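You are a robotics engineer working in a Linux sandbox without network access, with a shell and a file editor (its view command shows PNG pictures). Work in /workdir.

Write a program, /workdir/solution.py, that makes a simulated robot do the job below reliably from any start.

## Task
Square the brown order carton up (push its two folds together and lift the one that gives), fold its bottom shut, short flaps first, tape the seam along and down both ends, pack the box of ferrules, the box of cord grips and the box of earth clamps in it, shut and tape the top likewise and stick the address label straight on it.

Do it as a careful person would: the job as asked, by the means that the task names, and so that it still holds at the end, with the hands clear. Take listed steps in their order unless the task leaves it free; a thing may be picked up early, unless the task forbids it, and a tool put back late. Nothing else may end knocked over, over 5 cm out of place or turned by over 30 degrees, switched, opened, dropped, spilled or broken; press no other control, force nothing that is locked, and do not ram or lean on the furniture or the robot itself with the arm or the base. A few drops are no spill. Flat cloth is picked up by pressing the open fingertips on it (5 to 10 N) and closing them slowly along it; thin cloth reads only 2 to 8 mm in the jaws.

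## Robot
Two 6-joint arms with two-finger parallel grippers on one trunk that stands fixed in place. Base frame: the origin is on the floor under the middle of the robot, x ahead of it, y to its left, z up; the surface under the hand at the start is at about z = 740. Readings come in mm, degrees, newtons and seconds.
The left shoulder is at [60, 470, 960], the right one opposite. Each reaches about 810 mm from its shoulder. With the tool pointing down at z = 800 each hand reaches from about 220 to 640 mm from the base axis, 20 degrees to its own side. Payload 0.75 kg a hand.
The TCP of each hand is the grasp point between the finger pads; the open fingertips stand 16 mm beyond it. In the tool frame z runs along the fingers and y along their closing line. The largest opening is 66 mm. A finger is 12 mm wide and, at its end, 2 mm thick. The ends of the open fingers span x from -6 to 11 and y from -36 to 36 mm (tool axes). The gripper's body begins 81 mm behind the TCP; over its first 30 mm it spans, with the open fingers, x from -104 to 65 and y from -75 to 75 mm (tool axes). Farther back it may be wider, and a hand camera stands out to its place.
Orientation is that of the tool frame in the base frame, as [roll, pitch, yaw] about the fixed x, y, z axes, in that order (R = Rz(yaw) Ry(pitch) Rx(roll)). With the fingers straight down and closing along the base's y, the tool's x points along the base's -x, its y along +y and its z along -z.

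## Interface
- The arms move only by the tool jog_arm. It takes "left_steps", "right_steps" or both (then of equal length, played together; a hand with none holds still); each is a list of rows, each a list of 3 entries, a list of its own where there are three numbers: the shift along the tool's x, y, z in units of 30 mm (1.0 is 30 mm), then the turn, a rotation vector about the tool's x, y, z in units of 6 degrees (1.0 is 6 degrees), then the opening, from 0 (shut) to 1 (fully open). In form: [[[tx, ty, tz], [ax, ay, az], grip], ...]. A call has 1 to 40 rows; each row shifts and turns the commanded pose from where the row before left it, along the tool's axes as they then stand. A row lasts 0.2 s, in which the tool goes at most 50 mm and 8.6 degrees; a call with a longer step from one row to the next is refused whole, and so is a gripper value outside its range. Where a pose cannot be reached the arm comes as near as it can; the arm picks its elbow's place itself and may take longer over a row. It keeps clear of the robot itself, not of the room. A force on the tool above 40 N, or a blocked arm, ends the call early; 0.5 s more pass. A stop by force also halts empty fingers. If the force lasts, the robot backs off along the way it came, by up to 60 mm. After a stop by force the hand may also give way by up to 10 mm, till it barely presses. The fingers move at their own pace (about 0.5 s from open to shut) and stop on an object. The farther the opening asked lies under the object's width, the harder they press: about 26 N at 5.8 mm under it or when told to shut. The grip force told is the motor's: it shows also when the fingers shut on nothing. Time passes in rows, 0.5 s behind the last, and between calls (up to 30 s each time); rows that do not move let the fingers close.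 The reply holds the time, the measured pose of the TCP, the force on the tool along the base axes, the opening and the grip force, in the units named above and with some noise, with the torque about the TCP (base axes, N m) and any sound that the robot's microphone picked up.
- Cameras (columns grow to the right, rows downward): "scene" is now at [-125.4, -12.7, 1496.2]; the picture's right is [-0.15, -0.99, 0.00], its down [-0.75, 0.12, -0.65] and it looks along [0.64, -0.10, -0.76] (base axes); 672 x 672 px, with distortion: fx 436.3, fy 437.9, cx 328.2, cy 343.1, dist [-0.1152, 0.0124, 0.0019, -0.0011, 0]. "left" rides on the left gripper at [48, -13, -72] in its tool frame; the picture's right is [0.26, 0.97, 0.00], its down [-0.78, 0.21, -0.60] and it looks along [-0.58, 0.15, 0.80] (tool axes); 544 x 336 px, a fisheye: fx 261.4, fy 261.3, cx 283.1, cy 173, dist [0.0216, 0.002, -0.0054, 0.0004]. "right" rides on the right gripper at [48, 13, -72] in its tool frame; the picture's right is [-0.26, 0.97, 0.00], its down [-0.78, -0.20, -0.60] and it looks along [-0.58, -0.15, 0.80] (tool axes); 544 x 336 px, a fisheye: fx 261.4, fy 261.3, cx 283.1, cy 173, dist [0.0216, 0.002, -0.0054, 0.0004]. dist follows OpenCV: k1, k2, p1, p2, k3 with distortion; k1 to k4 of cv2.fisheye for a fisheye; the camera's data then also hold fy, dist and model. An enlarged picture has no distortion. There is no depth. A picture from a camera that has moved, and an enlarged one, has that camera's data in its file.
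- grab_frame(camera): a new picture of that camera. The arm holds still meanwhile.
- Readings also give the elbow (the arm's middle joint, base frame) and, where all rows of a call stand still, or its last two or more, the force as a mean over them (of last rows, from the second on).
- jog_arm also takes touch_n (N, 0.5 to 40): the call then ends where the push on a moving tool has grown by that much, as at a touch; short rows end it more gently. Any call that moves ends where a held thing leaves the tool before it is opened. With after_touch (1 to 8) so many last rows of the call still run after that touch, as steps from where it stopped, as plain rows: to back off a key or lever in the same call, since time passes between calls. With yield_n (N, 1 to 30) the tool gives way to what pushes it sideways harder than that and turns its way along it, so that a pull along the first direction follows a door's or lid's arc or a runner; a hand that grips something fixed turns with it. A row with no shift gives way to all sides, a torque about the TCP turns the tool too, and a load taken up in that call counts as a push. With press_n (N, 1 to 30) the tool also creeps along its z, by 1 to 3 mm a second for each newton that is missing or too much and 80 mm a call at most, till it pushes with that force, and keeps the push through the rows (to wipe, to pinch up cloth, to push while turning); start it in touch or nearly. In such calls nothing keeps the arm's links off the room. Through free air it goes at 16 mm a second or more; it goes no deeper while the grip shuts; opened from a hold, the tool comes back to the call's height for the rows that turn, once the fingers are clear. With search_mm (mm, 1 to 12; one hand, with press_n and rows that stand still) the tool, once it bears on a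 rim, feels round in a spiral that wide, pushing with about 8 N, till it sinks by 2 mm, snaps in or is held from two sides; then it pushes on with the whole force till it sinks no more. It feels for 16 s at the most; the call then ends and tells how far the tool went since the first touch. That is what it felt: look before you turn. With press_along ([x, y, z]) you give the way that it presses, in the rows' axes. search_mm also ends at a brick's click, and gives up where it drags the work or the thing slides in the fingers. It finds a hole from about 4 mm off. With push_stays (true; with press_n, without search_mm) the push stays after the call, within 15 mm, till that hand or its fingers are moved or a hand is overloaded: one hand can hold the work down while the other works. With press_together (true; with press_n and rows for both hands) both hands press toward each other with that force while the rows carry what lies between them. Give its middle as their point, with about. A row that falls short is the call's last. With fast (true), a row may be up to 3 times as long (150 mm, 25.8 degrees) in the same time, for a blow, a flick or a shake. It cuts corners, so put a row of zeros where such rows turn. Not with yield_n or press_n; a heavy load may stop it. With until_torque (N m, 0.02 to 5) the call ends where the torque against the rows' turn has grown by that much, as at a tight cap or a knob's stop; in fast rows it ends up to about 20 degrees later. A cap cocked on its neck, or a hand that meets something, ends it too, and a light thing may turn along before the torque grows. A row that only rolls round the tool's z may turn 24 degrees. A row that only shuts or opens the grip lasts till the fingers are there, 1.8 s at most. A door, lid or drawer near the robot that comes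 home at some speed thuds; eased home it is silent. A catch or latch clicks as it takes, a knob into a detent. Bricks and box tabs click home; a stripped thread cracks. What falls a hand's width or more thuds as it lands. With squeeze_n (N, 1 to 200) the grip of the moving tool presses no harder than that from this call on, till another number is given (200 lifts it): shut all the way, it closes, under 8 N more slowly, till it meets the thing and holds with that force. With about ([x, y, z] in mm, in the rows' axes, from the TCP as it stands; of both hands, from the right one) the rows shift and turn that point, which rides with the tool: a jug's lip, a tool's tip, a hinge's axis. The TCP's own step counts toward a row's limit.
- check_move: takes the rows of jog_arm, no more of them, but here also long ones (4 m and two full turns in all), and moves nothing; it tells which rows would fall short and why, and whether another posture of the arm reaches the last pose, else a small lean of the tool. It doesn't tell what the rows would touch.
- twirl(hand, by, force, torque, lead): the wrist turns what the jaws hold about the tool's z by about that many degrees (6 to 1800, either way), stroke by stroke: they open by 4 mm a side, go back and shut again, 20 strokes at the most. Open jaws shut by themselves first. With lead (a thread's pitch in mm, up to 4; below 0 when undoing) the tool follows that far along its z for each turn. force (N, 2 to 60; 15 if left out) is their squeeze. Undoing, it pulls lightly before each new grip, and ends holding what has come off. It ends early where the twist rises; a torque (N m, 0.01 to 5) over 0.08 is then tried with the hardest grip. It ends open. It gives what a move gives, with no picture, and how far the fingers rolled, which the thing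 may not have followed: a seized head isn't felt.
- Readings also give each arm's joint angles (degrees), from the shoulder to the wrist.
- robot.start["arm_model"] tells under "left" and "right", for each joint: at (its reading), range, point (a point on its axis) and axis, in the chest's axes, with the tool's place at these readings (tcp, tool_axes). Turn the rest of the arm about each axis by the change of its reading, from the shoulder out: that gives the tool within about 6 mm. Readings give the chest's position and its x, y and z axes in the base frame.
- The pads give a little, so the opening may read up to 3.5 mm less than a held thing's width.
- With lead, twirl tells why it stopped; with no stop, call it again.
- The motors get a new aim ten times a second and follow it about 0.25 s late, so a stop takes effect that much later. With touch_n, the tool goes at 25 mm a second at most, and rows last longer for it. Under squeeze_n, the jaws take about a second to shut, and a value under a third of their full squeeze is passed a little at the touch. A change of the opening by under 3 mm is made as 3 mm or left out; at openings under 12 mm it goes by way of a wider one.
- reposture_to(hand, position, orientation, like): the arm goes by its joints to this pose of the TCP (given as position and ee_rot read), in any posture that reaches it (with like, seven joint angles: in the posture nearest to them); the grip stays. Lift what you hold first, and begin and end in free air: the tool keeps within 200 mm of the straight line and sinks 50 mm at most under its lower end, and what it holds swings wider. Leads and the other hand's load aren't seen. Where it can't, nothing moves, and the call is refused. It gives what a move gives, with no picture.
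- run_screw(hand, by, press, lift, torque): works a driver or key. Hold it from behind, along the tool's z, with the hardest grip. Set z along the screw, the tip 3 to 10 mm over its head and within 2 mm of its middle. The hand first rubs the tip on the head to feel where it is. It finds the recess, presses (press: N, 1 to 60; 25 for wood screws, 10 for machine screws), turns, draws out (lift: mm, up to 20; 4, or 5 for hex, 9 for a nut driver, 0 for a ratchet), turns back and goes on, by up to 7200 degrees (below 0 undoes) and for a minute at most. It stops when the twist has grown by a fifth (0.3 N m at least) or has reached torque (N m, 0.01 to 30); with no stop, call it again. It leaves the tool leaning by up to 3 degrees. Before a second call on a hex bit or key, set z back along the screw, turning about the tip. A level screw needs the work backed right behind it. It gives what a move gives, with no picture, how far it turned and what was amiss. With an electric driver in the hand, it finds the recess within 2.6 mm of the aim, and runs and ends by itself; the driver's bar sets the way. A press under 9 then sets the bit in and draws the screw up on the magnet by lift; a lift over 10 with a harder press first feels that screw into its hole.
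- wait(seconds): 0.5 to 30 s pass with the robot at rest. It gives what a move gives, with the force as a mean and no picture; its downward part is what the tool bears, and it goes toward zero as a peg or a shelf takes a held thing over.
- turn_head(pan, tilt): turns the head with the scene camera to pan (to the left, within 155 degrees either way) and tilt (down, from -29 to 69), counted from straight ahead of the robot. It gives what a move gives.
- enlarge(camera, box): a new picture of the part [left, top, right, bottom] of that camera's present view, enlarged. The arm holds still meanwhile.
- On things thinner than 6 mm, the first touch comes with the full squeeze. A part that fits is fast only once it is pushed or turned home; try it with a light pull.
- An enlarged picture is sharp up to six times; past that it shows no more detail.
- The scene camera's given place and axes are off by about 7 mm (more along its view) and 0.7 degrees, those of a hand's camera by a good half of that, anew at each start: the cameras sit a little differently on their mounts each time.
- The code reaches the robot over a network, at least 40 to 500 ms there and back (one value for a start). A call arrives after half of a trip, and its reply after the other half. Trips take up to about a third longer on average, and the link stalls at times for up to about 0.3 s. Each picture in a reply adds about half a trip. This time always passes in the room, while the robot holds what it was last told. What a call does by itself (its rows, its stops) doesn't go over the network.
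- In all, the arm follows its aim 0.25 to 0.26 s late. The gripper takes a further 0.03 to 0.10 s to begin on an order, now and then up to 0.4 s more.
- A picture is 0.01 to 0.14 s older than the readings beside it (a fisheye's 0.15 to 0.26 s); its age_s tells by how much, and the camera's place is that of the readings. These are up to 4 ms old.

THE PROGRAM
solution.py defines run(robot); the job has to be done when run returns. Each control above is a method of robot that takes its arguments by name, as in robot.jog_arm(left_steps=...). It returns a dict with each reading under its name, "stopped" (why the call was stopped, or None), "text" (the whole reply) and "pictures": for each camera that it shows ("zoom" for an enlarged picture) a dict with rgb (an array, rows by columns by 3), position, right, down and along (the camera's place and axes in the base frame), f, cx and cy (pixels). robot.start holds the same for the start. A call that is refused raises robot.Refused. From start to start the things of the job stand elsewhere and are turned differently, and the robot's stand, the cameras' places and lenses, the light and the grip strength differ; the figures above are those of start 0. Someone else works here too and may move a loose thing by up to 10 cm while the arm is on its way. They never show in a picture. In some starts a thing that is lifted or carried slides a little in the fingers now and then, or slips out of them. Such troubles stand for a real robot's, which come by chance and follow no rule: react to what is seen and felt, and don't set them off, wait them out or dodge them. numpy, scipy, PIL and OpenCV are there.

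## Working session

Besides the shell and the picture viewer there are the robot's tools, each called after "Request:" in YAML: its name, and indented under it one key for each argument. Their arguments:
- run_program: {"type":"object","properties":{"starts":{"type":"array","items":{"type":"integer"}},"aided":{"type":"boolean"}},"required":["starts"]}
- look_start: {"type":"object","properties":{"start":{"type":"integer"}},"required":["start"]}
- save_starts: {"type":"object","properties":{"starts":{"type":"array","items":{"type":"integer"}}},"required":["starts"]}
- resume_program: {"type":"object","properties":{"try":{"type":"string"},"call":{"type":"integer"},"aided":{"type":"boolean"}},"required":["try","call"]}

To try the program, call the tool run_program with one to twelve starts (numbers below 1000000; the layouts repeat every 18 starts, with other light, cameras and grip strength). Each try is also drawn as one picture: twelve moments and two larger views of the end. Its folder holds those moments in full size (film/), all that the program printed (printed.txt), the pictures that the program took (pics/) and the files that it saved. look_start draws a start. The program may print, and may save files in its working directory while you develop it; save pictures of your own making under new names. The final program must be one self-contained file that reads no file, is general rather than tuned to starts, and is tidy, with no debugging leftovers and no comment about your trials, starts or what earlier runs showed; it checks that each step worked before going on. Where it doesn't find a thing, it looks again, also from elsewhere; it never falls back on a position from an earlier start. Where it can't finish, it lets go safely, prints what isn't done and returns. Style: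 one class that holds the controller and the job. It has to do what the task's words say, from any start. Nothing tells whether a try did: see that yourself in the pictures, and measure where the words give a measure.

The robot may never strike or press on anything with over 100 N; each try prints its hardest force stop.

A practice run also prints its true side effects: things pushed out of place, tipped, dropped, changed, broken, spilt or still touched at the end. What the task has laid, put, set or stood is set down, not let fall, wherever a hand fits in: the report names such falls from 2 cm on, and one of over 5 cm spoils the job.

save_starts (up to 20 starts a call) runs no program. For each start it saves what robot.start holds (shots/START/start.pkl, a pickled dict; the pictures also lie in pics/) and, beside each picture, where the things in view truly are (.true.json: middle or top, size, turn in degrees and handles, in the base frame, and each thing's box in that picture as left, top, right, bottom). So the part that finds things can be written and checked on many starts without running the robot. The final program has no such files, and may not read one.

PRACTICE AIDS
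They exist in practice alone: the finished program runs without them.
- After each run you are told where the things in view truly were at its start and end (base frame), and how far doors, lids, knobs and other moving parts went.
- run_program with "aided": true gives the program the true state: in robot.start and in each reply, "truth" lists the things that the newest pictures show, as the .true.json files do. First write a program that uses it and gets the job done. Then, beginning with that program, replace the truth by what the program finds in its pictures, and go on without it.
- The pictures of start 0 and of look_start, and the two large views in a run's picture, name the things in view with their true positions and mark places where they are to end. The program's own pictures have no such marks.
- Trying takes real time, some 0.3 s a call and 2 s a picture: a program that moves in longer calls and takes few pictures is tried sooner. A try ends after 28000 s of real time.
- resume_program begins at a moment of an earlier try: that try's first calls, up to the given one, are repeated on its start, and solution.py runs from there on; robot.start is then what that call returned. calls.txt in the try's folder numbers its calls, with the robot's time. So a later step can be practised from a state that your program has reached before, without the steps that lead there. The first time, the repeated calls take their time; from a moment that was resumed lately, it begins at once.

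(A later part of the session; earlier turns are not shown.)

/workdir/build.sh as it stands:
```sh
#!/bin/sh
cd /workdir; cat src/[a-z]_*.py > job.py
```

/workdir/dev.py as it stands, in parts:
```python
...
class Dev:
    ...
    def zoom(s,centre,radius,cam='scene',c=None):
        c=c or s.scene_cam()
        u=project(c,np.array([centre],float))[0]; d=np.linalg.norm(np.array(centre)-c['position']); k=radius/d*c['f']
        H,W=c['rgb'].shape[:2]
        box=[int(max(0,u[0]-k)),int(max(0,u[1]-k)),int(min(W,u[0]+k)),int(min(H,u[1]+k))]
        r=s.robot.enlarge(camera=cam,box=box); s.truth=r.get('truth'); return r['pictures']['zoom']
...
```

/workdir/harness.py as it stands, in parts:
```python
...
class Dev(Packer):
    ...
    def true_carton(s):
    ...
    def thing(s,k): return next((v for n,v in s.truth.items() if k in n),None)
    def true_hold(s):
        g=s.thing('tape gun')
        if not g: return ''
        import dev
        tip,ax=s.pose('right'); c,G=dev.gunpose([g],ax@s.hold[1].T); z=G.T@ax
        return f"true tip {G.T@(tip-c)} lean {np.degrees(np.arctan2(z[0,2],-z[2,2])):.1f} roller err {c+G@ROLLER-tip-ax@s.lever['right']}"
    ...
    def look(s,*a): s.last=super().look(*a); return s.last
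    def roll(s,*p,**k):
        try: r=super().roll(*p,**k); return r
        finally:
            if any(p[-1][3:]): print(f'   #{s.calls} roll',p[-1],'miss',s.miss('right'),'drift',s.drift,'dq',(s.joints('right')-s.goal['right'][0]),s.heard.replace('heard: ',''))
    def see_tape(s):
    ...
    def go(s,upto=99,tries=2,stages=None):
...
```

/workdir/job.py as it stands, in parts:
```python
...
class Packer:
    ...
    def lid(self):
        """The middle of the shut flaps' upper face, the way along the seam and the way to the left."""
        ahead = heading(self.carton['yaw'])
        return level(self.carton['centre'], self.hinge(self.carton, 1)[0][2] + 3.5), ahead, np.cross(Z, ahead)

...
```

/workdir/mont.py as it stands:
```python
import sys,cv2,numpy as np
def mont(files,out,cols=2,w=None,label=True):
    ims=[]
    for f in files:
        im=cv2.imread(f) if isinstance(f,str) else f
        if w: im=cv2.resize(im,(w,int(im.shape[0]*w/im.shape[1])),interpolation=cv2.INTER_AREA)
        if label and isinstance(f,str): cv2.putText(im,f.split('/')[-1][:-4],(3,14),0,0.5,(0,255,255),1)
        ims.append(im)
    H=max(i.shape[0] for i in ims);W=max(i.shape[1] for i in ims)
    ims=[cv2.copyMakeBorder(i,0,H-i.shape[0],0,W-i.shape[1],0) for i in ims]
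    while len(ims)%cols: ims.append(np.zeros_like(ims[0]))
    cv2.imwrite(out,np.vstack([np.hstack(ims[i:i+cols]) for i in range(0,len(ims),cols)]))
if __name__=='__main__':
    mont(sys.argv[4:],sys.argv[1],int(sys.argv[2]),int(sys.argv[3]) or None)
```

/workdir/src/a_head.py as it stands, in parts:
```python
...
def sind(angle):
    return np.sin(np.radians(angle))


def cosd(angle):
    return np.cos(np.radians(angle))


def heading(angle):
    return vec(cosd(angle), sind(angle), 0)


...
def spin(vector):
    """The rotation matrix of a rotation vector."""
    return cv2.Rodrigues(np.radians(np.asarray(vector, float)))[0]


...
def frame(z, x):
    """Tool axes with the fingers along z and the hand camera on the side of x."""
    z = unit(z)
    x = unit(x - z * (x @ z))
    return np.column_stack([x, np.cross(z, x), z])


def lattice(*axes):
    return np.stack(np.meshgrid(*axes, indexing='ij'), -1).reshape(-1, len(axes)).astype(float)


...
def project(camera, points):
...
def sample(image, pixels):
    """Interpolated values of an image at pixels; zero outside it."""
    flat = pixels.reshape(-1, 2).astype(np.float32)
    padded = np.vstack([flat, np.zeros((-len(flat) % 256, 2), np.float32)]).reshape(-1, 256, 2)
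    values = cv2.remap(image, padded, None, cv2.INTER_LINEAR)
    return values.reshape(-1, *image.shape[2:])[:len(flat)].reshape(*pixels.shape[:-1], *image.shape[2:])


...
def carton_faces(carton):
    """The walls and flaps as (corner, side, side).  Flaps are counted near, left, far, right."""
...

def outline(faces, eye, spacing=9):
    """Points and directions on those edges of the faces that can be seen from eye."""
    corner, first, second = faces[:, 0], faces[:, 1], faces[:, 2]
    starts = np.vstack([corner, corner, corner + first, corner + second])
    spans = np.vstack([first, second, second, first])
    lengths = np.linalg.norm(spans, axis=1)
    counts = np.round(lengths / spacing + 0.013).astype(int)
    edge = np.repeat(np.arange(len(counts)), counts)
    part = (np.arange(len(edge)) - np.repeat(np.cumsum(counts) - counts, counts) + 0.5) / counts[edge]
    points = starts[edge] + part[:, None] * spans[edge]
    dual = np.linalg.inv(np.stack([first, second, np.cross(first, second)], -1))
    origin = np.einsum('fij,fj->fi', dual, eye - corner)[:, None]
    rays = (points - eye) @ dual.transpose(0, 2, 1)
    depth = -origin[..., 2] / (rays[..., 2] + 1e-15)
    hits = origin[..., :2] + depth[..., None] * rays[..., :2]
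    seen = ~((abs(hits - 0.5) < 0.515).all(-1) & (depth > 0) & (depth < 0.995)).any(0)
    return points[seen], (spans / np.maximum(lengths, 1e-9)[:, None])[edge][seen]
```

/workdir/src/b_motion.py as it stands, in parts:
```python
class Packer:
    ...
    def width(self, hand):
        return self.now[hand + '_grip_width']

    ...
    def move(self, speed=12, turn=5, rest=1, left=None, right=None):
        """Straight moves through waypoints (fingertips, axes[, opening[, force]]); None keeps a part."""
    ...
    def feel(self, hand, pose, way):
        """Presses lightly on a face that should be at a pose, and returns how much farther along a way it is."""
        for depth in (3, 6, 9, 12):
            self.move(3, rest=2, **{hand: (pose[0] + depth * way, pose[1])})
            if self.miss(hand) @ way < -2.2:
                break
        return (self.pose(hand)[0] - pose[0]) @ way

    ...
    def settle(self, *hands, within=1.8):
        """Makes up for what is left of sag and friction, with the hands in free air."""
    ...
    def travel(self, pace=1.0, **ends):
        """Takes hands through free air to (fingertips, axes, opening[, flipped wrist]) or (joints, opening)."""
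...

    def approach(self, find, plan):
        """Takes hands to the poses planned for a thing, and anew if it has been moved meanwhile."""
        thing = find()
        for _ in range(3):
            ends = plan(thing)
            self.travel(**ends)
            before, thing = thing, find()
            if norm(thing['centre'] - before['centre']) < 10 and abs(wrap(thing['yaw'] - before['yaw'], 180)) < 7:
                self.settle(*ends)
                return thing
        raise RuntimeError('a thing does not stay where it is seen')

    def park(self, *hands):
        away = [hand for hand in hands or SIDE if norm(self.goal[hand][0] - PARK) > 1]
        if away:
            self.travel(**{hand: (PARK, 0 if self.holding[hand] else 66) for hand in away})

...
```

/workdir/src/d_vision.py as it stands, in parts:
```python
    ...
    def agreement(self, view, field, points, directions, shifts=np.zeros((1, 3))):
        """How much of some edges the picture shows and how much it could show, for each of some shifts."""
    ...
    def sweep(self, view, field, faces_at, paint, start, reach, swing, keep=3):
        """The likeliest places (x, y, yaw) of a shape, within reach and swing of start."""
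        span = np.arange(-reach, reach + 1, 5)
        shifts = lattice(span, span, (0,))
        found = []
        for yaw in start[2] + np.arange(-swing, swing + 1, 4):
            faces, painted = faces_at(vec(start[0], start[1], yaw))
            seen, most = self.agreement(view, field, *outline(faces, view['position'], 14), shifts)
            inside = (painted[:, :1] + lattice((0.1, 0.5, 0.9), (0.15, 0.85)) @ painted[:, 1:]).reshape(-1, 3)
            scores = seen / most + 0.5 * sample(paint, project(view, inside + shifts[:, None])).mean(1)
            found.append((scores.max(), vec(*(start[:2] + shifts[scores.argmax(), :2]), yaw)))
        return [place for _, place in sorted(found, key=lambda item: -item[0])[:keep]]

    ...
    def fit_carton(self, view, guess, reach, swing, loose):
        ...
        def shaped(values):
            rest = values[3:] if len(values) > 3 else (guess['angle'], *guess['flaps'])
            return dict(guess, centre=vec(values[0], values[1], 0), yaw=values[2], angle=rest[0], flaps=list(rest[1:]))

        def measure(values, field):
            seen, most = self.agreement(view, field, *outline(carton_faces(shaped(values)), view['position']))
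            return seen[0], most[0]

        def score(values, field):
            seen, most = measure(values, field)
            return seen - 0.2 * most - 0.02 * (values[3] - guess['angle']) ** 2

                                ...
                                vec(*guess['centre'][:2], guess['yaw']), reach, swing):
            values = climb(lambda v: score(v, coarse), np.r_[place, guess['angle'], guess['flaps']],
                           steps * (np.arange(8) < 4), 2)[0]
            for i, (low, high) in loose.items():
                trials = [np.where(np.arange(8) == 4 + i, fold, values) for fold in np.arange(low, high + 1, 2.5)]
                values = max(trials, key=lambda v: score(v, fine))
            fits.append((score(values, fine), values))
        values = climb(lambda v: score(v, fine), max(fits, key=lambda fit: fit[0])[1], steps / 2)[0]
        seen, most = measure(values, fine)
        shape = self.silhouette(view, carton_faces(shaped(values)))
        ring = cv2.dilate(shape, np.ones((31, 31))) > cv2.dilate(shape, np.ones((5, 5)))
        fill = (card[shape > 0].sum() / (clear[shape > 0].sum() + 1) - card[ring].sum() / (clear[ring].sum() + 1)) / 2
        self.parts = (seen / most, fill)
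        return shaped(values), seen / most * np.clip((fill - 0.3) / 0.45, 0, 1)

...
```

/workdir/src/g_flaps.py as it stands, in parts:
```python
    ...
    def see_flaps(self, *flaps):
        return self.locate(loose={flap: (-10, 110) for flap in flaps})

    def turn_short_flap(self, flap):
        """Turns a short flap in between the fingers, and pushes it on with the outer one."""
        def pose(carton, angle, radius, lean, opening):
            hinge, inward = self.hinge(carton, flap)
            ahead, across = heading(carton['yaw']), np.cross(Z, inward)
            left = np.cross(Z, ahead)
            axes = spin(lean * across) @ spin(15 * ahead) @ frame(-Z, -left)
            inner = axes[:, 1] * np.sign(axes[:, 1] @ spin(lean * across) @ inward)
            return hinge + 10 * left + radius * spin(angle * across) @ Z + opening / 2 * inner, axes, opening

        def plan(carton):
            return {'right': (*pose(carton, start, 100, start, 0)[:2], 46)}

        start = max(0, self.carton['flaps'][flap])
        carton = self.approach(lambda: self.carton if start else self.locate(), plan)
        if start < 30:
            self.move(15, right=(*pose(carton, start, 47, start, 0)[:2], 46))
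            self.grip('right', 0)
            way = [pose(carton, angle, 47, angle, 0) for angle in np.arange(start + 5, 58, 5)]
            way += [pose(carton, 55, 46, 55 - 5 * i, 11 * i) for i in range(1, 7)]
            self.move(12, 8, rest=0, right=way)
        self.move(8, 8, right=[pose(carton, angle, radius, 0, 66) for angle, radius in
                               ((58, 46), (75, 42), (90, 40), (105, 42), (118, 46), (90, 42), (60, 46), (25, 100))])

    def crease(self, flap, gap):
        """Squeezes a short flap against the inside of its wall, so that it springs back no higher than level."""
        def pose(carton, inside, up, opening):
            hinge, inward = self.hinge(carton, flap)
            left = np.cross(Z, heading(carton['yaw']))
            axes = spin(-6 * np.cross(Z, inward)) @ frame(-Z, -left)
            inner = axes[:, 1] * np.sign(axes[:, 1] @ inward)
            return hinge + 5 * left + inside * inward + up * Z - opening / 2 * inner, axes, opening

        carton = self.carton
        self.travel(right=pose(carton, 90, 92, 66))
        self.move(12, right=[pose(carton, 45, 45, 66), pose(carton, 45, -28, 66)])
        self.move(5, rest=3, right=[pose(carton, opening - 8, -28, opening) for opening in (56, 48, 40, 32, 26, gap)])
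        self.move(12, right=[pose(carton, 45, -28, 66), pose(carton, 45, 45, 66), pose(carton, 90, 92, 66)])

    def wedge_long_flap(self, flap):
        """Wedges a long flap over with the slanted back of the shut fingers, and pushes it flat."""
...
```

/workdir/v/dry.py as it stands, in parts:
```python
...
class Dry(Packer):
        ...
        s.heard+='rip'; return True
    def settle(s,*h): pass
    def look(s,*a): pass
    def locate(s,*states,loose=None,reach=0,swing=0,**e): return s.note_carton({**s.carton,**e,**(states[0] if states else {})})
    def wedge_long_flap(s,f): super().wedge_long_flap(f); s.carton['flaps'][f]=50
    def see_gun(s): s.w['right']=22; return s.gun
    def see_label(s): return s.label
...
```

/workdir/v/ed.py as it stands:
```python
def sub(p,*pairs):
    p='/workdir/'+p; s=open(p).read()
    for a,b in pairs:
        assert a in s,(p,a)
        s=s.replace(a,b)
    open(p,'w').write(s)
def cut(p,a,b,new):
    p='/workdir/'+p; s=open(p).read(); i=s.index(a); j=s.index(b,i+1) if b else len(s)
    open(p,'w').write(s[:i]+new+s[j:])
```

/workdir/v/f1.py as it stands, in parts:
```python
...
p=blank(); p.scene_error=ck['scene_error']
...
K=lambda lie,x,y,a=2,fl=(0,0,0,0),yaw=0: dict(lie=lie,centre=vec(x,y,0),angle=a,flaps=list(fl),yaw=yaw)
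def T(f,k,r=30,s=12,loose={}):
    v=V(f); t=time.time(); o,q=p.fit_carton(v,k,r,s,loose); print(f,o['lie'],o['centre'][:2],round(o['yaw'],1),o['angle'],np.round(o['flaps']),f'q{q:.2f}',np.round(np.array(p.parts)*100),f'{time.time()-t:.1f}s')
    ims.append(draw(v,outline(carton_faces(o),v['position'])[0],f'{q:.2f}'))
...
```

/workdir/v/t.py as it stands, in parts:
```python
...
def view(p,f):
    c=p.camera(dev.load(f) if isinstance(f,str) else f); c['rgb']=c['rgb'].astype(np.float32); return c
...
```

Request:
resume_program:
  try: "079_start3"
  call: 62
  aided: true

```text
start 3: the program ran to its end; ended at 585 s after 164 calls; force stops 1, the hardest at 44 N; side effects: oc gun is still touched; picture: runs/085_start3/film.png
truly, at the start (base frame, mm): brown order carton middle [385.0, -100.0, 742.0], turned -75.0 degrees; box of ferrules middle [299.0, 115.0, 765.0], turned -87.0 degrees; brown order carton inside top [337.0, -113.0, 813.0], turned -75.0 degrees; box of cord grips middle [391.0, 115.0, 766.0], turned -94.0 degrees; box of earth clamps middle [483.0, 115.0, 764.0], turned -88.0 degrees; address label middle [470.0, 266.0, 815.0], turned -87.0 degrees; order tray middle [391.0, 115.0, 745.0], turned -90.0 degrees; brown order carton left bottom flap middle [293.0, -93.0, 748.0], turned to 0.0 degrees (shut 90.0, open 0.0); brown order carton front bottom flap middle [297.0, -124.0, 742.0], turned to 0.0 degrees (shut 90.0, open 0.0); brown order carton left wall middle [377.0, -71.0, 748.0], turned to 2.0 degrees (shut 90.0, open 0.0); label feeder middle [503.0, 268.0, 777.0], turned -87.0 degrees; brown order carton left top flap middle [462.0, -48.0, 748.0], turned to 0.0 degrees (shut 90.0, open 0.0); brown order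 carton back bottom flap middle [333.0, -259.0, 751.0], turned to 0.0 degrees (shut 90.0, open 0.0); brown order carton front top flap middle [473.0, -76.0, 742.0], turned to 0.0 degrees (shut 90.0, open 0.0); brown order carton back wall middle [421.0, -235.0, 751.0], turned to 178.0 degrees (shut 90.0, open 0.0); brown order carton back top flap middle [510.0, -211.0, 751.0], turned to 0.0 degrees (shut 90.0, open 0.0)
truly, at the end (base frame, mm): brown order carton middle [281.0, -125.0, 866.0], turned -163.0 degrees; box of ferrules middle [299.0, 115.0, 765.0], turned -87.0 degrees; brown order carton inside top [301.0, -193.0, 916.0], turned -163.0 degrees; box of cord grips middle [391.0, 115.0, 766.0], turned -94.0 degrees; box of earth clamps middle [483.0, 115.0, 764.0], turned -88.0 degrees; address label middle [470.0, 266.0, 815.0], turned -87.0 degrees; green tape gun middle [351.0, -455.0, 1042.0], turned -2.0 degrees; brown order carton back bottom flap middle [310.0, -229.0, 922.0], turned to 90.5 degrees (shut 90.0, open 0.0); brown order carton back wall middle [320.0, -263.0, 866.0], turned to 90.9 degrees (shut 90.0, open 0.0); brown order carton right bottom flap middle [237.0, -213.0, 917.0], turned to 92.4 degrees (shut 90.0, open 0.0); brown order carton right wall middle [203.0, -223.0, 866.0], turned to 89.1 degrees (shut 90.0, open 0.0); brown order carton left bottom flap middle [364.0, -174.0, 916.0], turned to 93.7 degrees (shut 90.0, open 0.0); brown order carton front bottom flap middle [291.0, -159.0, 922.0], turned to 90.6 degrees (shut 90.0, open 0.0); brown order carton back top flap middle [319.0, -260.0, 775.0], turned to 5.3 degrees (shut 90.0, open 0.0); brown order carton left wall middle [398.0, -165.0, 866.0], turned to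 89.1 degrees (shut 90.0, open 0.0); brown order carton right top flap middle [202.0, -223.0, 779.0], turned to -1.1 degrees (shut 90.0, open 0.0)
truly, parts that move: brown order carton left bottom flap turns from 90 (shut) to 0 (open) degrees: 0 at the start, 0 to 157.7 on the way, 93.7 at the end; brown order carton front bottom flap turns from 90 (shut) to 0 (open) degrees: 0 at the start, 0 to 90.7 on the way, 90.6 at the end; brown order carton left wall turns from 90 (shut) to 0 (open) degrees: 2 at the start, 2 to 135.1 on the way, 89.1 at the end; brown order carton left top flap turns from 90 (shut) to 0 (open) degrees: 0 at the start, 0 to 1.2 on the way, 1.2 at the end; brown order carton back bottom flap turns from 90 (shut) to 0 (open) degrees: 0 at the start, -9.7 to 90.7 on the way, 90.5 at the end; brown order carton front top flap turns from 90 (shut) to 0 (open) degrees: 0 at the start, -3.1 to 5 on the way, 2 at the end; brown order carton back wall turns from 90 (shut) to 0 (open) degrees: 178 at the start, 45 to 178 on the way, 90.9 at the end; brown order carton back top flap turns from 90 (shut) to 0 (open) degrees: 0 at the start, -0.9 to 10.2 on the way, 5.3 at the end
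 90] q0.50 f0.82 | err [-3.9  2.2] 0.2 z866 tilt 90 th 89.0 bB90 fB89 fT3 lB91 rB91
   #198 roll (115.5, -52, 93, -4.3, 0) miss [-11.2  -4.8  -1.8] drift [0. 0. 0.] dq [-0.3 -0.5  1.5  0.4  0.5  0.7] 
   #199 roll (115.5, -52, 93, -4.3, 0) miss [-9.2 -4.4 -1.2] drift [-8.  -1.2  0. ] dq [-0.4 -0.3  1.1  0.3  0.3  1.2] rip
   #200 roll (115.5, -52, 93, -4.3, 0) miss [-8.4 -5.3 -1. ] drift [-16.   -2.3   0. ] dq [-0.5 -0.4  1.1  0.2  0.3  1.2] 
   #201 roll (115.5, -16, 93, -4.3, 0) miss [-10.6  -4.5  -2. ] drift [-16.   -2.7   0. ] dq [-0.2 -0.2  1.1  0.2  0.5  1.4] 
   #202 roll (92, 12, 82, 0, 6) miss [ 6.4 -5.7 -6.5] drift [-16.   -2.7   0. ] dq [-0.7  0.2  0.8 -0.2 -0.1 -2.2] rip
   #203 roll (90, 12, 82, 0, 7) miss [ 0.5 -6.6 -7.1] drift [-16.   -2.7   0. ] dq [-0.4 -0.2  1.2 -0.4 -0.3 -0.6] rip
   #204 roll (90, 12, 82, 0, 7) miss [ 2.  -2.5 -0.6] drift [-17.3   1.7  -7.1] dq [-0.6 -0.4  0.8  0.4 -0.3 -0.6] 
   ! #205 heard: rip, rip, rip
   #205 roll (-28, 12, 76, -1, 7) miss [-2.1 -0.4 -1.3] drift [-16.    3.6  -7.7] dq [-0.5 -0.6  0.9  0.8 -0.1 -0.6] rip, rip, rip
   #210 legs [ 289.1 -184.9] yaw 15.4 ang 90 [90 90 90 90] q0.15 f0.49 | err [-3.7  1.6] -0.6 z866 tilt 90 th 89.1 bB91 fB91 lB95 rB96
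   #211 legs [ 290.  -185.9] yaw 14.8 ang 90 [90 90 90 90] q0.23 f0.56 | err [-2.8  0.6] -1.2 z866 tilt 90 th 89.1 bB91 fB91 lB95 rB95
   #215 roll (0, 12, 24, 0, 5) miss [-4.3  0.6 -6.4] drift [0. 0. 0.] dq [-0.  -0.4  0.7  0.2  0.8  0.5] rip
   #216 roll (0, 12, 24, 0, 5) miss [-3.1  1.5 -3.4] drift [ 0.3 -1.1 -6.4] dq [ 0.3 -0.2  0.7 -0.9  0.5  0.9] 
   #217 roll (0, 12, 24, 0, 5) miss [-3.4  1.3 -3.4] drift [ 0.7 -2.6 -9.7] dq [ 0.2 -0.3  0.5 -0.1  0.6 -0. ] rip
   ! #218 right hand out of reach, approached as far as the arm can: row 14 (row 14: the arm would meet the robot's body; short by 7.0 mm and 0.0 degrees) | heard: rip, rip, rip heard: rip, rip, rip
FAILED #218 a hand was stopped [('tape', 1325), ('tape_near_half', 1295), ('roll', 1254), ('move', 398)]
   #218 L [ 337.8 -155.1  927.9] err [-2.1  7.2 -3.6] [0.9 0.5 0. ] w 0.0 16.9 q [  67   37   83 -147    5  -31]
   #218 R [  52.6 -234.4 1024. ] err [0. 0. 0.] [0. 0. 0.] w 22.2 21.3 q [155 -43 163 100 -83  46]
   ! refused reposture_to it found no way there; nothing moved
   ! #221 heard: snap | stopped in row 34 (right hand): the force on the tool passed its limit at 44 N (the readings are from after the stop)
FAILED #221 a hand was stopped on its way [('put_gun_back', 1220), ('travel', 487)]
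```

```bash
cd /workdir; cut -c1-200 runs/085_start3/printed.txt | head -60
```

```text
resumed 128.8_300_469_302.pkl 128.8_300_469_302 stage 1
   #63 tube [ 400.  -166.6] yaw 14.8 ang 2 [0 0 0 0] q0.44 f0.87 | err [-3.1  1. ] -0.2 z742 tilt 0 th 2.0 
   #65 tube [ 400.  -166.6] yaw 14.8 ang 2 [0 0 0 0] q0.45 f0.88 | err [-3.1  1. ] -0.2 z742 tilt 0 th 2.0 
   #69 tube [ 324.4 -176.4] yaw 1.6 ang 2 [0 0 0 0] q0.20 f0.86 | err [-2.8  1.5] 0.6 z742 tilt 0 th 2.0 
   #70 tube [ 325.5 -175.6] yaw 1.6 ang 2 [0 0 0 0] q0.24 f0.90 | err [-1.7  2.3] 0.6 z742 tilt 0 th 2.0 
   #71 tube [ 325.1 -176.4] yaw 1.6 ang 2 [0 0 0 0] q0.20 f0.86 | err [-2.1  1.5] 0.6 z742 tilt 0 th 2.0 
   #72 tube [ 325.4 -176.1] yaw 1.4 ang 2 [0 0 0 0] q0.25 f0.90 | err [-1.8  1.8] 0.4 z742 tilt 0 th 2.0 
   #73 push_fol:972 L [318.4   9.7 797.2] m[-2.5  1.1 -1.8] w0 F[-4  6  2] R [ 330.2 -330.7  812.2] m[ 1.1 -0.5  0.3] w66 F[ 5  2 -3]
   #74 tube [ 323.4 -177.6] yaw 0.9 ang 2 [0 0 0 0] q0.22 f0.83 | err [-3.8  0.3] -0.1 z742 tilt 0 th 2.0 
   #75 push_fol:972 L [320.7   7.9 798.3] m[-0.3 -0.7 -0.6] w0 F[-4  7  2]
   #76 push_fol:976 L [319.8   6.8 745.2] m[-0.5 -0.3 -1.7] w0 F[-5  6  2] R [ 325.4 -333.   757.8] m[-0.5 -1.3  0.9] w66 F[1 0 2]
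   #77 push_fol:977 L [321.4   5.2 742.6] m[ 1.  -1.9  6.6] w0 F[-10  16  16]
   #78 push_fol:978 R [ 324.8 -333.6  749.4] m[-1.1 -1.9  3.4] w66 F[-2 -2 15]
   #79 push_fol:979 L [322.7   2.8 742.1] m[2.3 0.7 1.5] w0 F[-6  9  5] R [ 325.8 -327.6  758. ] m[-0.  -1.9  0.6] w66 F[ 1  0 -6]
   #80 push_fol:980 R [ 327.5 -325.3  758.6] m[1.7 0.4 1.3] w66 F[ 0  0 -4]
   #81 push_fol:980 R [ 325.  -325.5  756.8] m[-0.8  0.2 -0.6] w66 F[0 0 1]
   #82 push_fol:981 L [323.4  -0.8 742.4] m[2.9 1.6 1.8] w0 F[-7 11  7] R [ 324.2 -316.4  757.3] m[-1.4 -0.7 -0.1] w66 F[-5 -2  2]
   #83 push_fol:987 L [327.6  -3.1 742.9] m[ 7.1 -0.7  2.3] w0 F[-4 17  9] R [ 325.9 -316.6  757.7] m[ 0.3 -2.9  0.3] w66 F[ -3 -16  -1]
   #84 push_fol:987 L [332.4  -2.2 743.6] m[11.9  0.2  3. ] w0 F[ 0 17 -4] R [ 330.7 -312.9  782.6] m[ 5.2 -2.1  1. ] w66 F[ -1 -18  -4]
   #85 push_fol:987 L [336.5  -0.8 745.2] m[16.   1.6  4.6] w0 F[ 0 19 -5] R [ 331.1 -311.3  784.2] m[ 5.5 -0.5  2.6] w66 F[  1 -20  -2]
   #86 push_fol:987 L [338.   -0.6 745.9] m[17.5  1.8  5.3] w0 F[-2 23 -4] R [ 331.3 -305.6  803.6] m[ 5.8 -0.3  3.2] w66 F[ -2 -21  -1]
   #87 push_fol:987 L [339.7  -2.2 747.9] m[19.2  0.2  7.3] w0 F[ 3 12 -5] R [ 330.5 -295.3  825.6] m[ 5.2 -0.3  3.1] w66 F[  0 -17   3]
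   #88 push_fol:987 L [338.1  -0.6 743.4] m[17.6  1.9  2.9] w0 F[ 9  3 -6] R [ 331.2 -271.7  855.3] m[6.3 1.1 3.8] w66 F[  1 -13   5]
   #89 push_fol:987 L [334.7  -2.3 743.9] m[14.2  0.1  3.5] w0 F[ 8 -2 -7] R [ 327.8 -241.4  880. ] m[3.3 2.9 4.6] w66 F[ 1 -7  4]
   #90 push_fol:987 L [330.1  -2.9 742.6] m[ 9.5 -0.5  2.2] w0 F[ 4  1 -7] R [ 325.8 -204.2  890.4] m[1.9 3.3 2.7] w66 F[-3 -7  6]
   #91 push_fol:989 L [322.5  11.  746.2] m[ 2.2 -1.   1.8] w0 F[ 4 -7 -5] R [ 325.3 -187.4  890.8] m[ 1.8 -4.2  0.3] w66 F[ 1 -5 13]
   #92 push_fol:991 L [320.9  64.4 910.9] m[ 1.5 -0.7  2. ] w0 F[ 0  0 -4]
   #93 push_fol:992 L [ 303.3  470.6 1054.4] m[ 2.3  0.6 -1. ] w66 F[6 0 2]
   #94 push_fol:993 R [325.4 -63.5 844.4] m[ 3.8  0.4 12.4] w66 F[ -7 -14  20]
   #96 push_fol:996 R [ 321.9 -222.1  948.8] m[-2.2  1.9 -2.6] w66 F[ 0  1 -6]
   #97 push_fol:997 R [ 300.8 -470.1 1057. ] m[-0.3 -0.1  1.6] w66 F[6 0 3]
   #98 tube [ 320.8 -104.9] yaw 0.6 ang 90 [0 0 0 0] q0.47 f0.81 | err [-3.2  2.3] -0.4 z742 tilt 0 th 90.7 
== squaring the carton up done: call 99 t=219
   #100 tube [ 320.4 -104.9] yaw 0.6 ang 90 [0 0 0 0] q0.48 f0.81 | err [-3.6  2.3] -0.4 z742 tilt 0 th 90.7 
   #101 stand:1025 R [ 180.5 -121.2  916.9] m[ 1.4 -2.5  0.9] w66 F[0 2 4]
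   #102 tube [ 320.4 -104.9] yaw 0.6 ang 90 [0 0 0 0] q0.44 f0.81 | err [-3.6  2.3] -0.4 z742 tilt 0 th 90.7 
   #103 stand:1025 R [ 179.  -118.9  916.6] m[-0.1 -0.2  0.5] w66 F[ 1 -5  1]
   #104 stand:1028 R [ 222.  -105.2  900.8] m[-0.5  0.6  0.6] w10 F[ 0  1 -6]
   #105 stand:1029 R [ 222.8 -104.4  902.3] m[0.3 1.4 2.1] w4 F[ 1 -2  1]
   #107 stand:1036 R [ 381.  -243.2  988.1] m[ 3.  -1.5  0.7] w3 F[7 3 0]
   #108 stand:1037 R [ 379.6 -223.7  968.9] m[1.6 3.3 3.9] w3 F[-5 -5  0]
   #109 stand:1038 R [ 379.6 -224.2  968.2] m[1.6 2.8 3.2] w40 F[-3 -2  0]
   #110 stand:1039 R [ 361.1 -227.8 1032.6] m[ 1.2 -0.8 -0. ] w40 F[ 2  1 -3]
   #111 stand:1040 R [ 300.  -470.8 1056.6] m[-1.1 -0.8  1.2] w66 F[5 0 2]
   #112 legs [ 373.8 -138.9] yaw 4.5 ang 88 [0 0 0 0] q0.43 f0.83 | err [-4.   1.1] -0.5 z866 tilt 90 th 87.9 
== standing it bottom up done: call 113 t=257
   #114 legs [ 373.4 -139.2] yaw 4.7 ang 88 [ 0 -1 -2  0] q0.46 f0.83 | err [-4.3  0.7] -0.3 z866 tilt 90 th 87.9 
   #115 legs [ 373.4 -139.2] yaw 4.7 ang 88 [ 0 -1 -2  0] q0.47 f0.83 | err [-4.3  0.7] -0.3 z866 tilt 90 th 87.9 
   #117 legs [ 373.4 -139.2] yaw 4.7 ang 88 [ 0 -1 -2  0] q0.43 f0.76 | err [-4.3  0.7] -0.3 z866 tilt 90 th 87.9 
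   #124 legs [ 378.  -141.1] yaw 4.7 ang 92 [64 -1 -2  0] q0.49 f0.86 | err [-3.3 -0.6] -0.3 z866 tilt 90 th 91.7 rB56
   ! #127 stopped in row 8 (right hand): the held thing left the tool
   #130 legs [ 373.8 -138.9] yaw 5.1 ang 89 [90 -1 -2  0] q0.42 f0.81 | err [-2.7 -0.1] 0.1 z866 tilt 90 th 89.3 rB84
   #133 legs [ 373.8 -138.5] yaw 5.0 ang 89 [90 -1 -2  0] q0.43 f0.81 | err [-2.7  0.3] 0.0 z866 tilt 90 th 89.3 rB84
   #140 legs [ 335.1 -149.4] yaw 7.9 ang 87 [90 -1 24  0] q0.48 f0.80 | err [-2.5  0.4] -0.1 z866 tilt 90 th 87.2 lB24 rB84
   #141 legs [ 334.8 -149.4] yaw 8.1 ang 87 [88 -1 24  0] q0.50 f0.81 | err [-2.9  0.4] 0.1 z866 tilt 90 th 87.2 lB24 rB84
   #148 legs [ 327.5 -156.2] yaw 10.2 ang 87 [88 -1 28  0] q0.50 f0.78 | err [-2.6  0.2] 0.2 z866 tilt 90 th 87.2 lB58 rB84
   #149 legs [ 327.5 -156.2] yaw 10.2 ang 87 [88 -1 28  0] q0.50 f0.78 | err [-2.6  0.2] 0.2 z866 tilt 90 th 87.2 lB58 rB84
   #156 legs [ 282.9 -172.4] yaw 12.3 ang 87 [88 -1 60  0] q0.47 f0.81 | err [-3.7  0.8] 0.3 z866 tilt 90 th 87.2 lB58 rB84
   ! #159 stopped in row 10 (right hand): the held thing left the tool
   #164 legs [ 292.1 -175.1] yaw 14.9 ang 87 [90 -1 98  0] q0.49 f0.82 | err [-2.2  1.3] -0.1 z866 tilt 90 th 87.2 lB96 rB84
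```

```bash
cd /workdir && cut -c1-200 runs/085_start3/printed.txt | sed -n 61,82p; cd runs/085_start3; python3 ../../mont.py ../../v/m.png 4 480 fit0124.jpg fit0133.jpg fit0140.jpg fit0148.jpg fit0164.jpg $(ls fit01[89]*.jpg fit021[01]*.jpg| tail -7); ls fit01[89]*.jpg
```

```text
   #169 legs [ 286.8 -173.2] yaw 15.1 ang 89 [90 -1 98 48] q0.42 f0.82 | err [-3.4  0.7] 0.1 z866 tilt 90 th 88.7 bB46 lB89 rB88
   #174 legs [ 291.  -187.5] yaw 16.1 ang 89 [90 47 98 48] q0.55 f0.81 | err [-4.8  1.7] -0.9 z866 tilt 90 th 88.9 bB46 fB46 lB89 rB87
== folding its bottom done: call 175 t=452
   #186 hold [-43. -16. -18.] 41.0 w 21.9 true tip [-41.  -19.8 -13.5] lean 39.2 roller err [ 1.3 -2.5  4.2]
   #187 legs [ 290.6 -187.5] yaw 16.1 ang 89 [90 48 98 47] q0.56 f0.80 | err [-5.1  1.7] -0.9 z866 tilt 90 th 88.9 bB46 fB46 lB89 rB87
   #192 legs [ 288.8 -183.4] yaw 16.2 ang 89 [90 90 90 90] q0.50 f0.82 | err [-3.9  2.2] 0.2 z866 tilt 90 th 89.0 bB90 fB89 fT3 lB91 rB91
   #198 roll (115.5, -52, 93, -4.3, 0) miss [-11.2  -4.8  -1.8] drift [0. 0. 0.] dq [-0.3 -0.5  1.5  0.4  0.5  0.7] 
   #199 roll (115.5, -52, 93, -4.3, 0) miss [-9.2 -4.4 -1.2] drift [-8.  -1.2  0. ] dq [-0.4 -0.3  1.1  0.3  0.3  1.2] rip
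   #200 roll (115.5, -52, 93, -4.3, 0) miss [-8.4 -5.3 -1. ] drift [-16.   -2.3   0. ] dq [-0.5 -0.4  1.1  0.2  0.3  1.2] 
   #201 roll (115.5, -16, 93, -4.3, 0) miss [-10.6  -4.5  -2. ] drift [-16.   -2.7   0. ] dq [-0.2 -0.2  1.1  0.2  0.5  1.4] 
   #202 roll (92, 12, 82, 0, 6) miss [ 6.4 -5.7 -6.5] drift [-16.   -2.7   0. ] dq [-0.7  0.2  0.8 -0.2 -0.1 -2.2] rip
   #203 roll (90, 12, 82, 0, 7) miss [ 0.5 -6.6 -7.1] drift [-16.   -2.7   0. ] dq [-0.4 -0.2  1.2 -0.4 -0.3 -0.6] rip
   #204 roll (90, 12, 82, 0, 7) miss [ 2.  -2.5 -0.6] drift [-17.3   1.7  -7.1] dq [-0.6 -0.4  0.8  0.4 -0.3 -0.6] 
   ! #205 heard: rip, rip, rip
   #205 roll (-28, 12, 76, -1, 7) miss [-2.1 -0.4 -1.3] drift [-16.    3.6  -7.7] dq [-0.5 -0.6  0.9  0.8 -0.1 -0.6] rip, rip, rip
   #210 legs [ 289.1 -184.9] yaw 15.4 ang 90 [90 90 90 90] q0.15 f0.49 | err [-3.7  1.6] -0.6 z866 tilt 90 th 89.1 bB91 fB91 lB95 rB96
   #211 legs [ 290.  -185.9] yaw 14.8 ang 90 [90 90 90 90] q0.23 f0.56 | err [-2.8  0.6] -1.2 z866 tilt 90 th 89.1 bB91 fB91 lB95 rB95
   #215 roll (0, 12, 24, 0, 5) miss [-4.3  0.6 -6.4] drift [0. 0. 0.] dq [-0.  -0.4  0.7  0.2  0.8  0.5] rip
   #216 roll (0, 12, 24, 0, 5) miss [-3.1  1.5 -3.4] drift [ 0.3 -1.1 -6.4] dq [ 0.3 -0.2  0.7 -0.9  0.5  0.9] 
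   #217 roll (0, 12, 24, 0, 5) miss [-3.4  1.3 -3.4] drift [ 0.7 -2.6 -9.7] dq [ 0.2 -0.3  0.5 -0.1  0.6 -0. ] rip
   ! #218 right hand out of reach, approached as far as the arm can: row 14 (row 14: the arm would meet the robot's body; short by 7.0 mm and 0.0 degrees) | heard: rip, rip, rip heard: rip, rip, rip
FAILED #218 a hand was stopped [('tape', 1325), ('tape_near_half', 1295), ('roll', 1254), ('move', 398)]
fit0186.jpg
fit0187.jpg
fit0192.jpg
```

View /workdir/v/m.png

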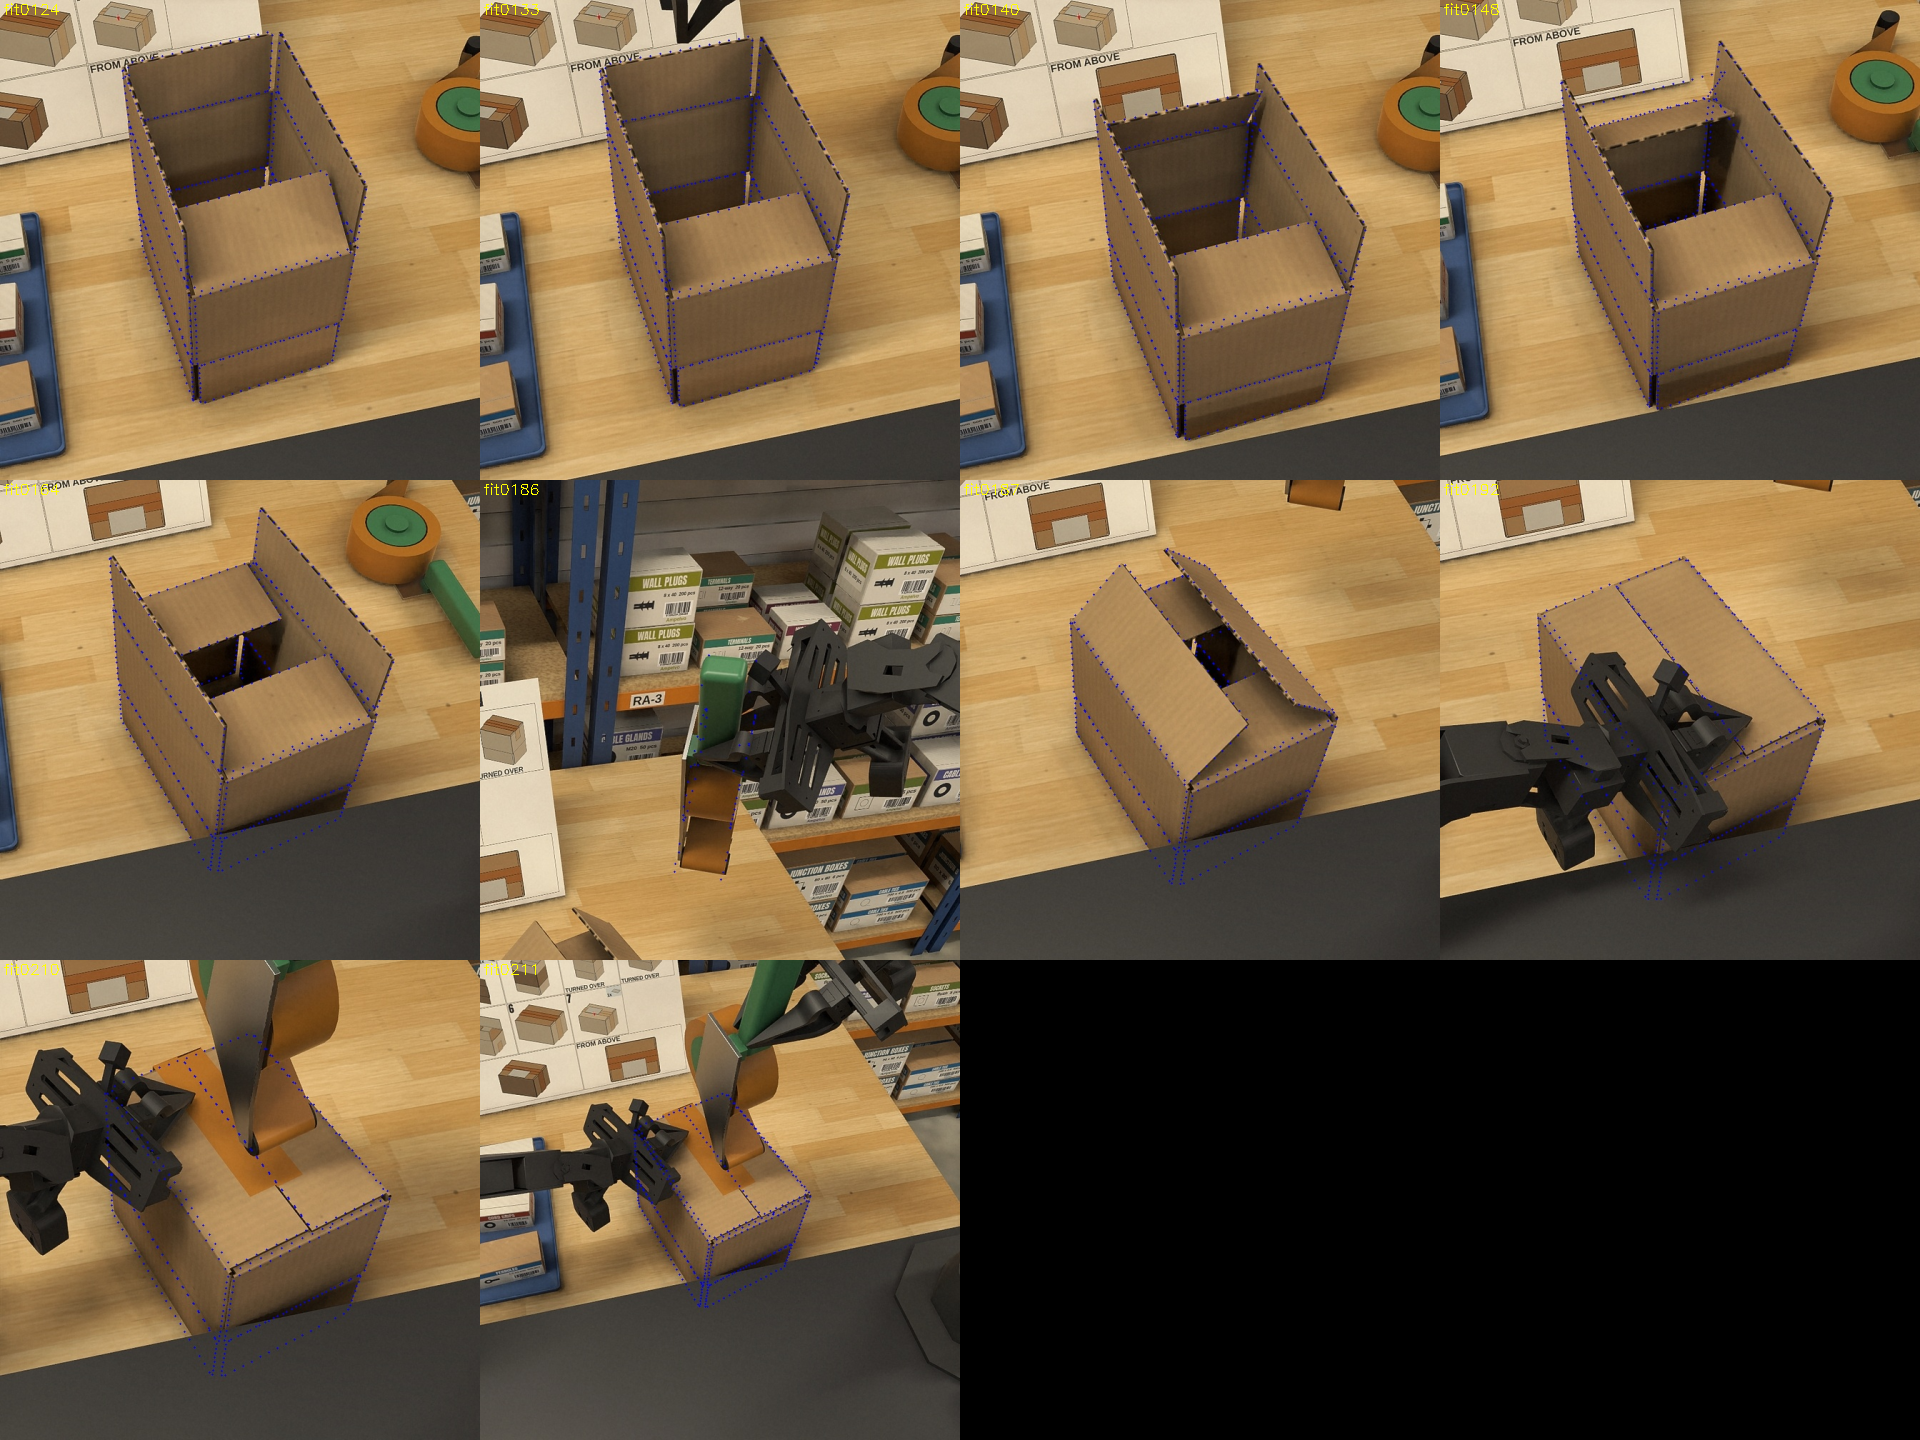

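```bash
cd /workdir && python3 - <<'E'
import sys; sys.path.insert(0,'v')
from ed import *
cut('src/g_flaps.py','    def turn_short_flap','    def crease','')
cut('src/g_flaps.py','    def wedge_long_flap',None,'''    def wedge(self, flap):
        """Wedges a flap over with the slanted back of the shut fingers, and pushes it flat."""
        def pose(carton, inside, up, lean):
            hinge, inward = self.hinge(carton, flap)
            camera_side = heading(carton['yaw'] - (180 if flap % 2 else 90))
            return (hinge + (25 if flap % 2 else -5) * camera_side + inside * inward + up * Z,
                    spin(lean * np.cross(Z, inward)) @ frame(-Z, camera_side), 0)

        def on_edge(carton, angle, up):
            lean, run = np.interp(angle, (10, 45), (18, 35)), np.interp(angle, (0, 55), (16, 34))
            return pose(carton, 70 * sind(angle) - run * cosd(67 - lean) - 5,
                        70 * cosd(angle) - run * sind(67 - lean) + 3 + up, lean)

        start = np.clip(self.carton['flaps'][flap], -10, 50)
        carton = self.approach(self.locate, lambda carton: {'right': on_edge(carton, start, 36)}, self.carton)
        flat = ((25, 5, 24), (28, -1, 12), (36, -7, 5)) if flap % 2 else ((27, 5, 24), (32, -4, 12), (38, -16, 5))
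        self.move(5, right=[on_edge(carton, angle, -8) for angle in np.arange(start, 56, 5)] +
                  [pose(carton, *point) for point in flat])
        self.move(12, right=[pose(carton, 34, 30, 5), pose(carton, 28, 85, 10)])
        self.carton['flaps'][flap] = 50 if flap % 2 else 65

    def fold_flaps(self):
        """Folds the short flaps in for good, and the long ones as far as they will stay."""
        def look(*flaps):
            self.park()
            return self.see_flaps(*flaps)['flaps']

        folds = look(0, 1, 2, 3)
        if max(folds[1::2]) < 30:
            for flap in (0, 2):
                for _ in range(2):
                    if folds[flap] < 45:
                        self.wedge(flap)
                        folds = look(flap)
                for gap in (19, 16, 13):
                    if 45 <= folds[flap] < 86:
                        self.crease(flap, gap)
                        folds = look(flap)
            if min(folds[::2]) < 80:
                raise RuntimeError('a short flap stands too high')
        for flap in (3, 1) * 2:
            if folds[flap] < 38:
                self.wedge(flap)
                folds = look(flap)
        if min(folds[1::2]) < 35:
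            raise RuntimeError('a long flap stands too high')
''')
sub('src/g_flaps.py',("pose(carton, 45, 45, 66), pose(carton, 90, 92, 66)])\n","pose(carton, 45, 45, 66), pose(carton, 90, 92, 66)])\n        self.carton['flaps'][flap] = 90\n"))
sub('src/b_motion.py',("def approach(self, find, plan):","def approach(self, find, plan, seen=None):"),("        thing = find()\n        for","        thing = seen or find()\n        for"))
sub('src/d_vision.py',("""            seen, most = self.agreement(view, field, *outline(carton_faces(shaped(values)), view['position']))
            return seen[0], most[0]
""","""            faces = carton_faces(shaped(values))
            seen, most = self.agreement(view, field, *outline(faces, view['position']))
            return seen[0], most[0], np.minimum(sample(card, project(view, spots_on(faces))), 0).sum()
"""),("""            seen, most = measure(values, field)
            return seen - 0.2 * most -""","""            seen, most, astray = measure(values, field)
            return seen - 0.2 * most + 5 * astray -"""),("seen, most = measure(values, fine)","seen, most, _ = measure(values, fine)"),
("""            inside = (painted[:, :1] + lattice((0.1, 0.5, 0.9), (0.15, 0.85)) @ painted[:, 1:]).reshape(-1, 3)
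""",""),("project(view, inside + shifts[:, None])","project(view, spots_on(painted) + shifts[:, None])"))
sub('src/a_head.py',("def outline(","""def spots_on(faces):
    return (faces[:, :1] + lattice((0.15, 0.5, 0.85), (0.2, 0.8)) @ faces[:, 1:]).reshape(-1, 3)


def outline("""))
sub('v/dry.py',("    def wedge_long_flap(s,f): super().wedge_long_flap(f); s.carton['flaps'][f]=50\n",""),("def settle(s,*h): pass","def settle(s,*h,**k): pass\n    def feel(s,h,p,w): s.move(**{h:p}); return 0"))
sub('harness.py',("    def roll(s,*p,**k):\n        try: r=super().roll(*p,**k); return r\n        finally:\n            if any(p[-1][3:]): print(","""    spy=False
    def roll(s,*p,**k):
        try: r=super().roll(*p,**k); return r
        finally:
            if s.spy:
                s.look(s.lid()[0],230); t=s.thing('tape gun'); print('      ',s.true_carton()[:60],'w',s.width('right'),s.true_hold(),'F',s.now['right_contact_force'])
            if any(p[-1][3:]) or s.spy: print("""))
E
./build.sh; cat > v/f2.py <<'E'
from f1 import *
import f1
print(sorted(glob.glob('/workdir/runs/085_start3/pics/*zoom.png'))[10:22])
for f in sorted(glob.glob('/workdir/runs/085_start3/pics/*zoom.png'))[13:20]:
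    T(f[14:-9],K('legs',335,-150,87,(88,0,0,0),8),30,12,{2:(-10,110),0:(-10,110)})
E
cd v; python3 f2.py; python3 dry.py 3 0 4 13; ls ../ck
```

```text
['/workdir/runs/085_start3/pics/142_zoom.png', '/workdir/runs/085_start3/pics/144_zoom.png', '/workdir/runs/085_start3/pics/145_zoom.png', '/workdir/runs/085_start3/pics/148_zoom.png', '/workdir/runs/085_start3/pics/156_zoom.png', '/workdir/runs/085_start3/pics/163_zoom.png', '/workdir/runs/085_start3/pics/167_zoom.png', '/workdir/runs/085_start3/pics/175_zoom.png', '/workdir/runs/085_start3/pics/176_zoom.png', '/workdir/runs/085_start3/pics/184_zoom.png', '/workdir/runs/085_start3/pics/185_zoom.png', '/workdir/runs/085_start3/pics/193_zoom.png']
085_start3/pics/148 legs [ 373.6 -139.5] 4.6 88.0 [ 0.  0. -0.  0.] q0.42 [42. 81.] 1.6s
085_start3/pics/156 legs [ 378.1 -140.6] 4.9 91.75 [65.  0. -0.  0.] q0.50 [50. 87.] 1.5s
085_start3/pics/163 legs [ 373.2 -138.5] 4.9 89.25 [88.  0. -0.  0.] q0.44 [44. 85.] 1.8s
085_start3/pics/167 legs [ 373.2 -138.1] 4.8 89.5 [88.  0. -0.  0.] q0.46 [46. 85.] 1.6s
085_start3/pics/175 legs [ 334.6 -148.9] 8.0 87.25 [88.  0. 24.  0.] q0.50 [50. 81.] 1.6s
085_start3/pics/176 legs [ 334.6 -149.2] 8.0 87.0 [88.  0. 24.  0.] q0.50 [50. 82.] 1.4s
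085_start3/pics/184 legs [ 327.4 -155.8] 10.2 87.0 [88.  0. 62.  0.] q0.49 [49. 84.] 1.6s
(-55, 1)
3 701s/3 1:l:tray=1 4:r:jump=25 5:l:tray=3 6:by=l 7:by=l 8:by=l 10:r:jump=25
None
0 646s/2 1:l:tray=1 4:r:jump=20 5:l:tray=4 6:by=r 7:by=r 8:by=r 10:r:jump=20 [11 FAIL stick_label:1520 the label is out of reach]
(-25, 1)
4 719s/3 1:l:tray=-2 5:l:tray=3 6:by=r 7:by=r 8:handover=1,by=r
None
13 658s/2 1:l:tray=-7,r:roll=-1 4:r:plat=-1 5:l:tray=5 6:by=r 7:by=r 8:by=r 9:r:roll=8 10:r:plat=-1 [11 FAIL stick_label:1520 the label is out of reach]
128.8_300_469_302.pkl
219.2_300_463_307.pkl
257.2_299_463_306.pkl
452.5_299_463_307.pkl
```

```bash
cd /workdir && python3 - <<'E'
import sys; sys.path.insert(0,'v')
from ed import *
sub('src/g_flaps.py',("""        carton = self.carton
        self.travel(right=pose(carton, 90, 92, 66))
""","""        carton = self.approach(self.locate, lambda carton: {'right': pose(carton, 90, 92, 66)}, self.carton)
"""))
E
./build.sh; rm ck/452*; sed -n 112,114p runs/085_start3/calls.txt; cat > solution.py <<'E'
import sys; sys.path.insert(0,'/workdir')
from harness import *
def run(robot):
    d=Dev(robot); d.spy=True; d.verbose=('crease','quarter_turn','take_box','put_in'); d.go(tries=1)
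E
```

```text
112 255.0 s enlarge
113 257.2 s wait
114 257.5 s enlarge
```

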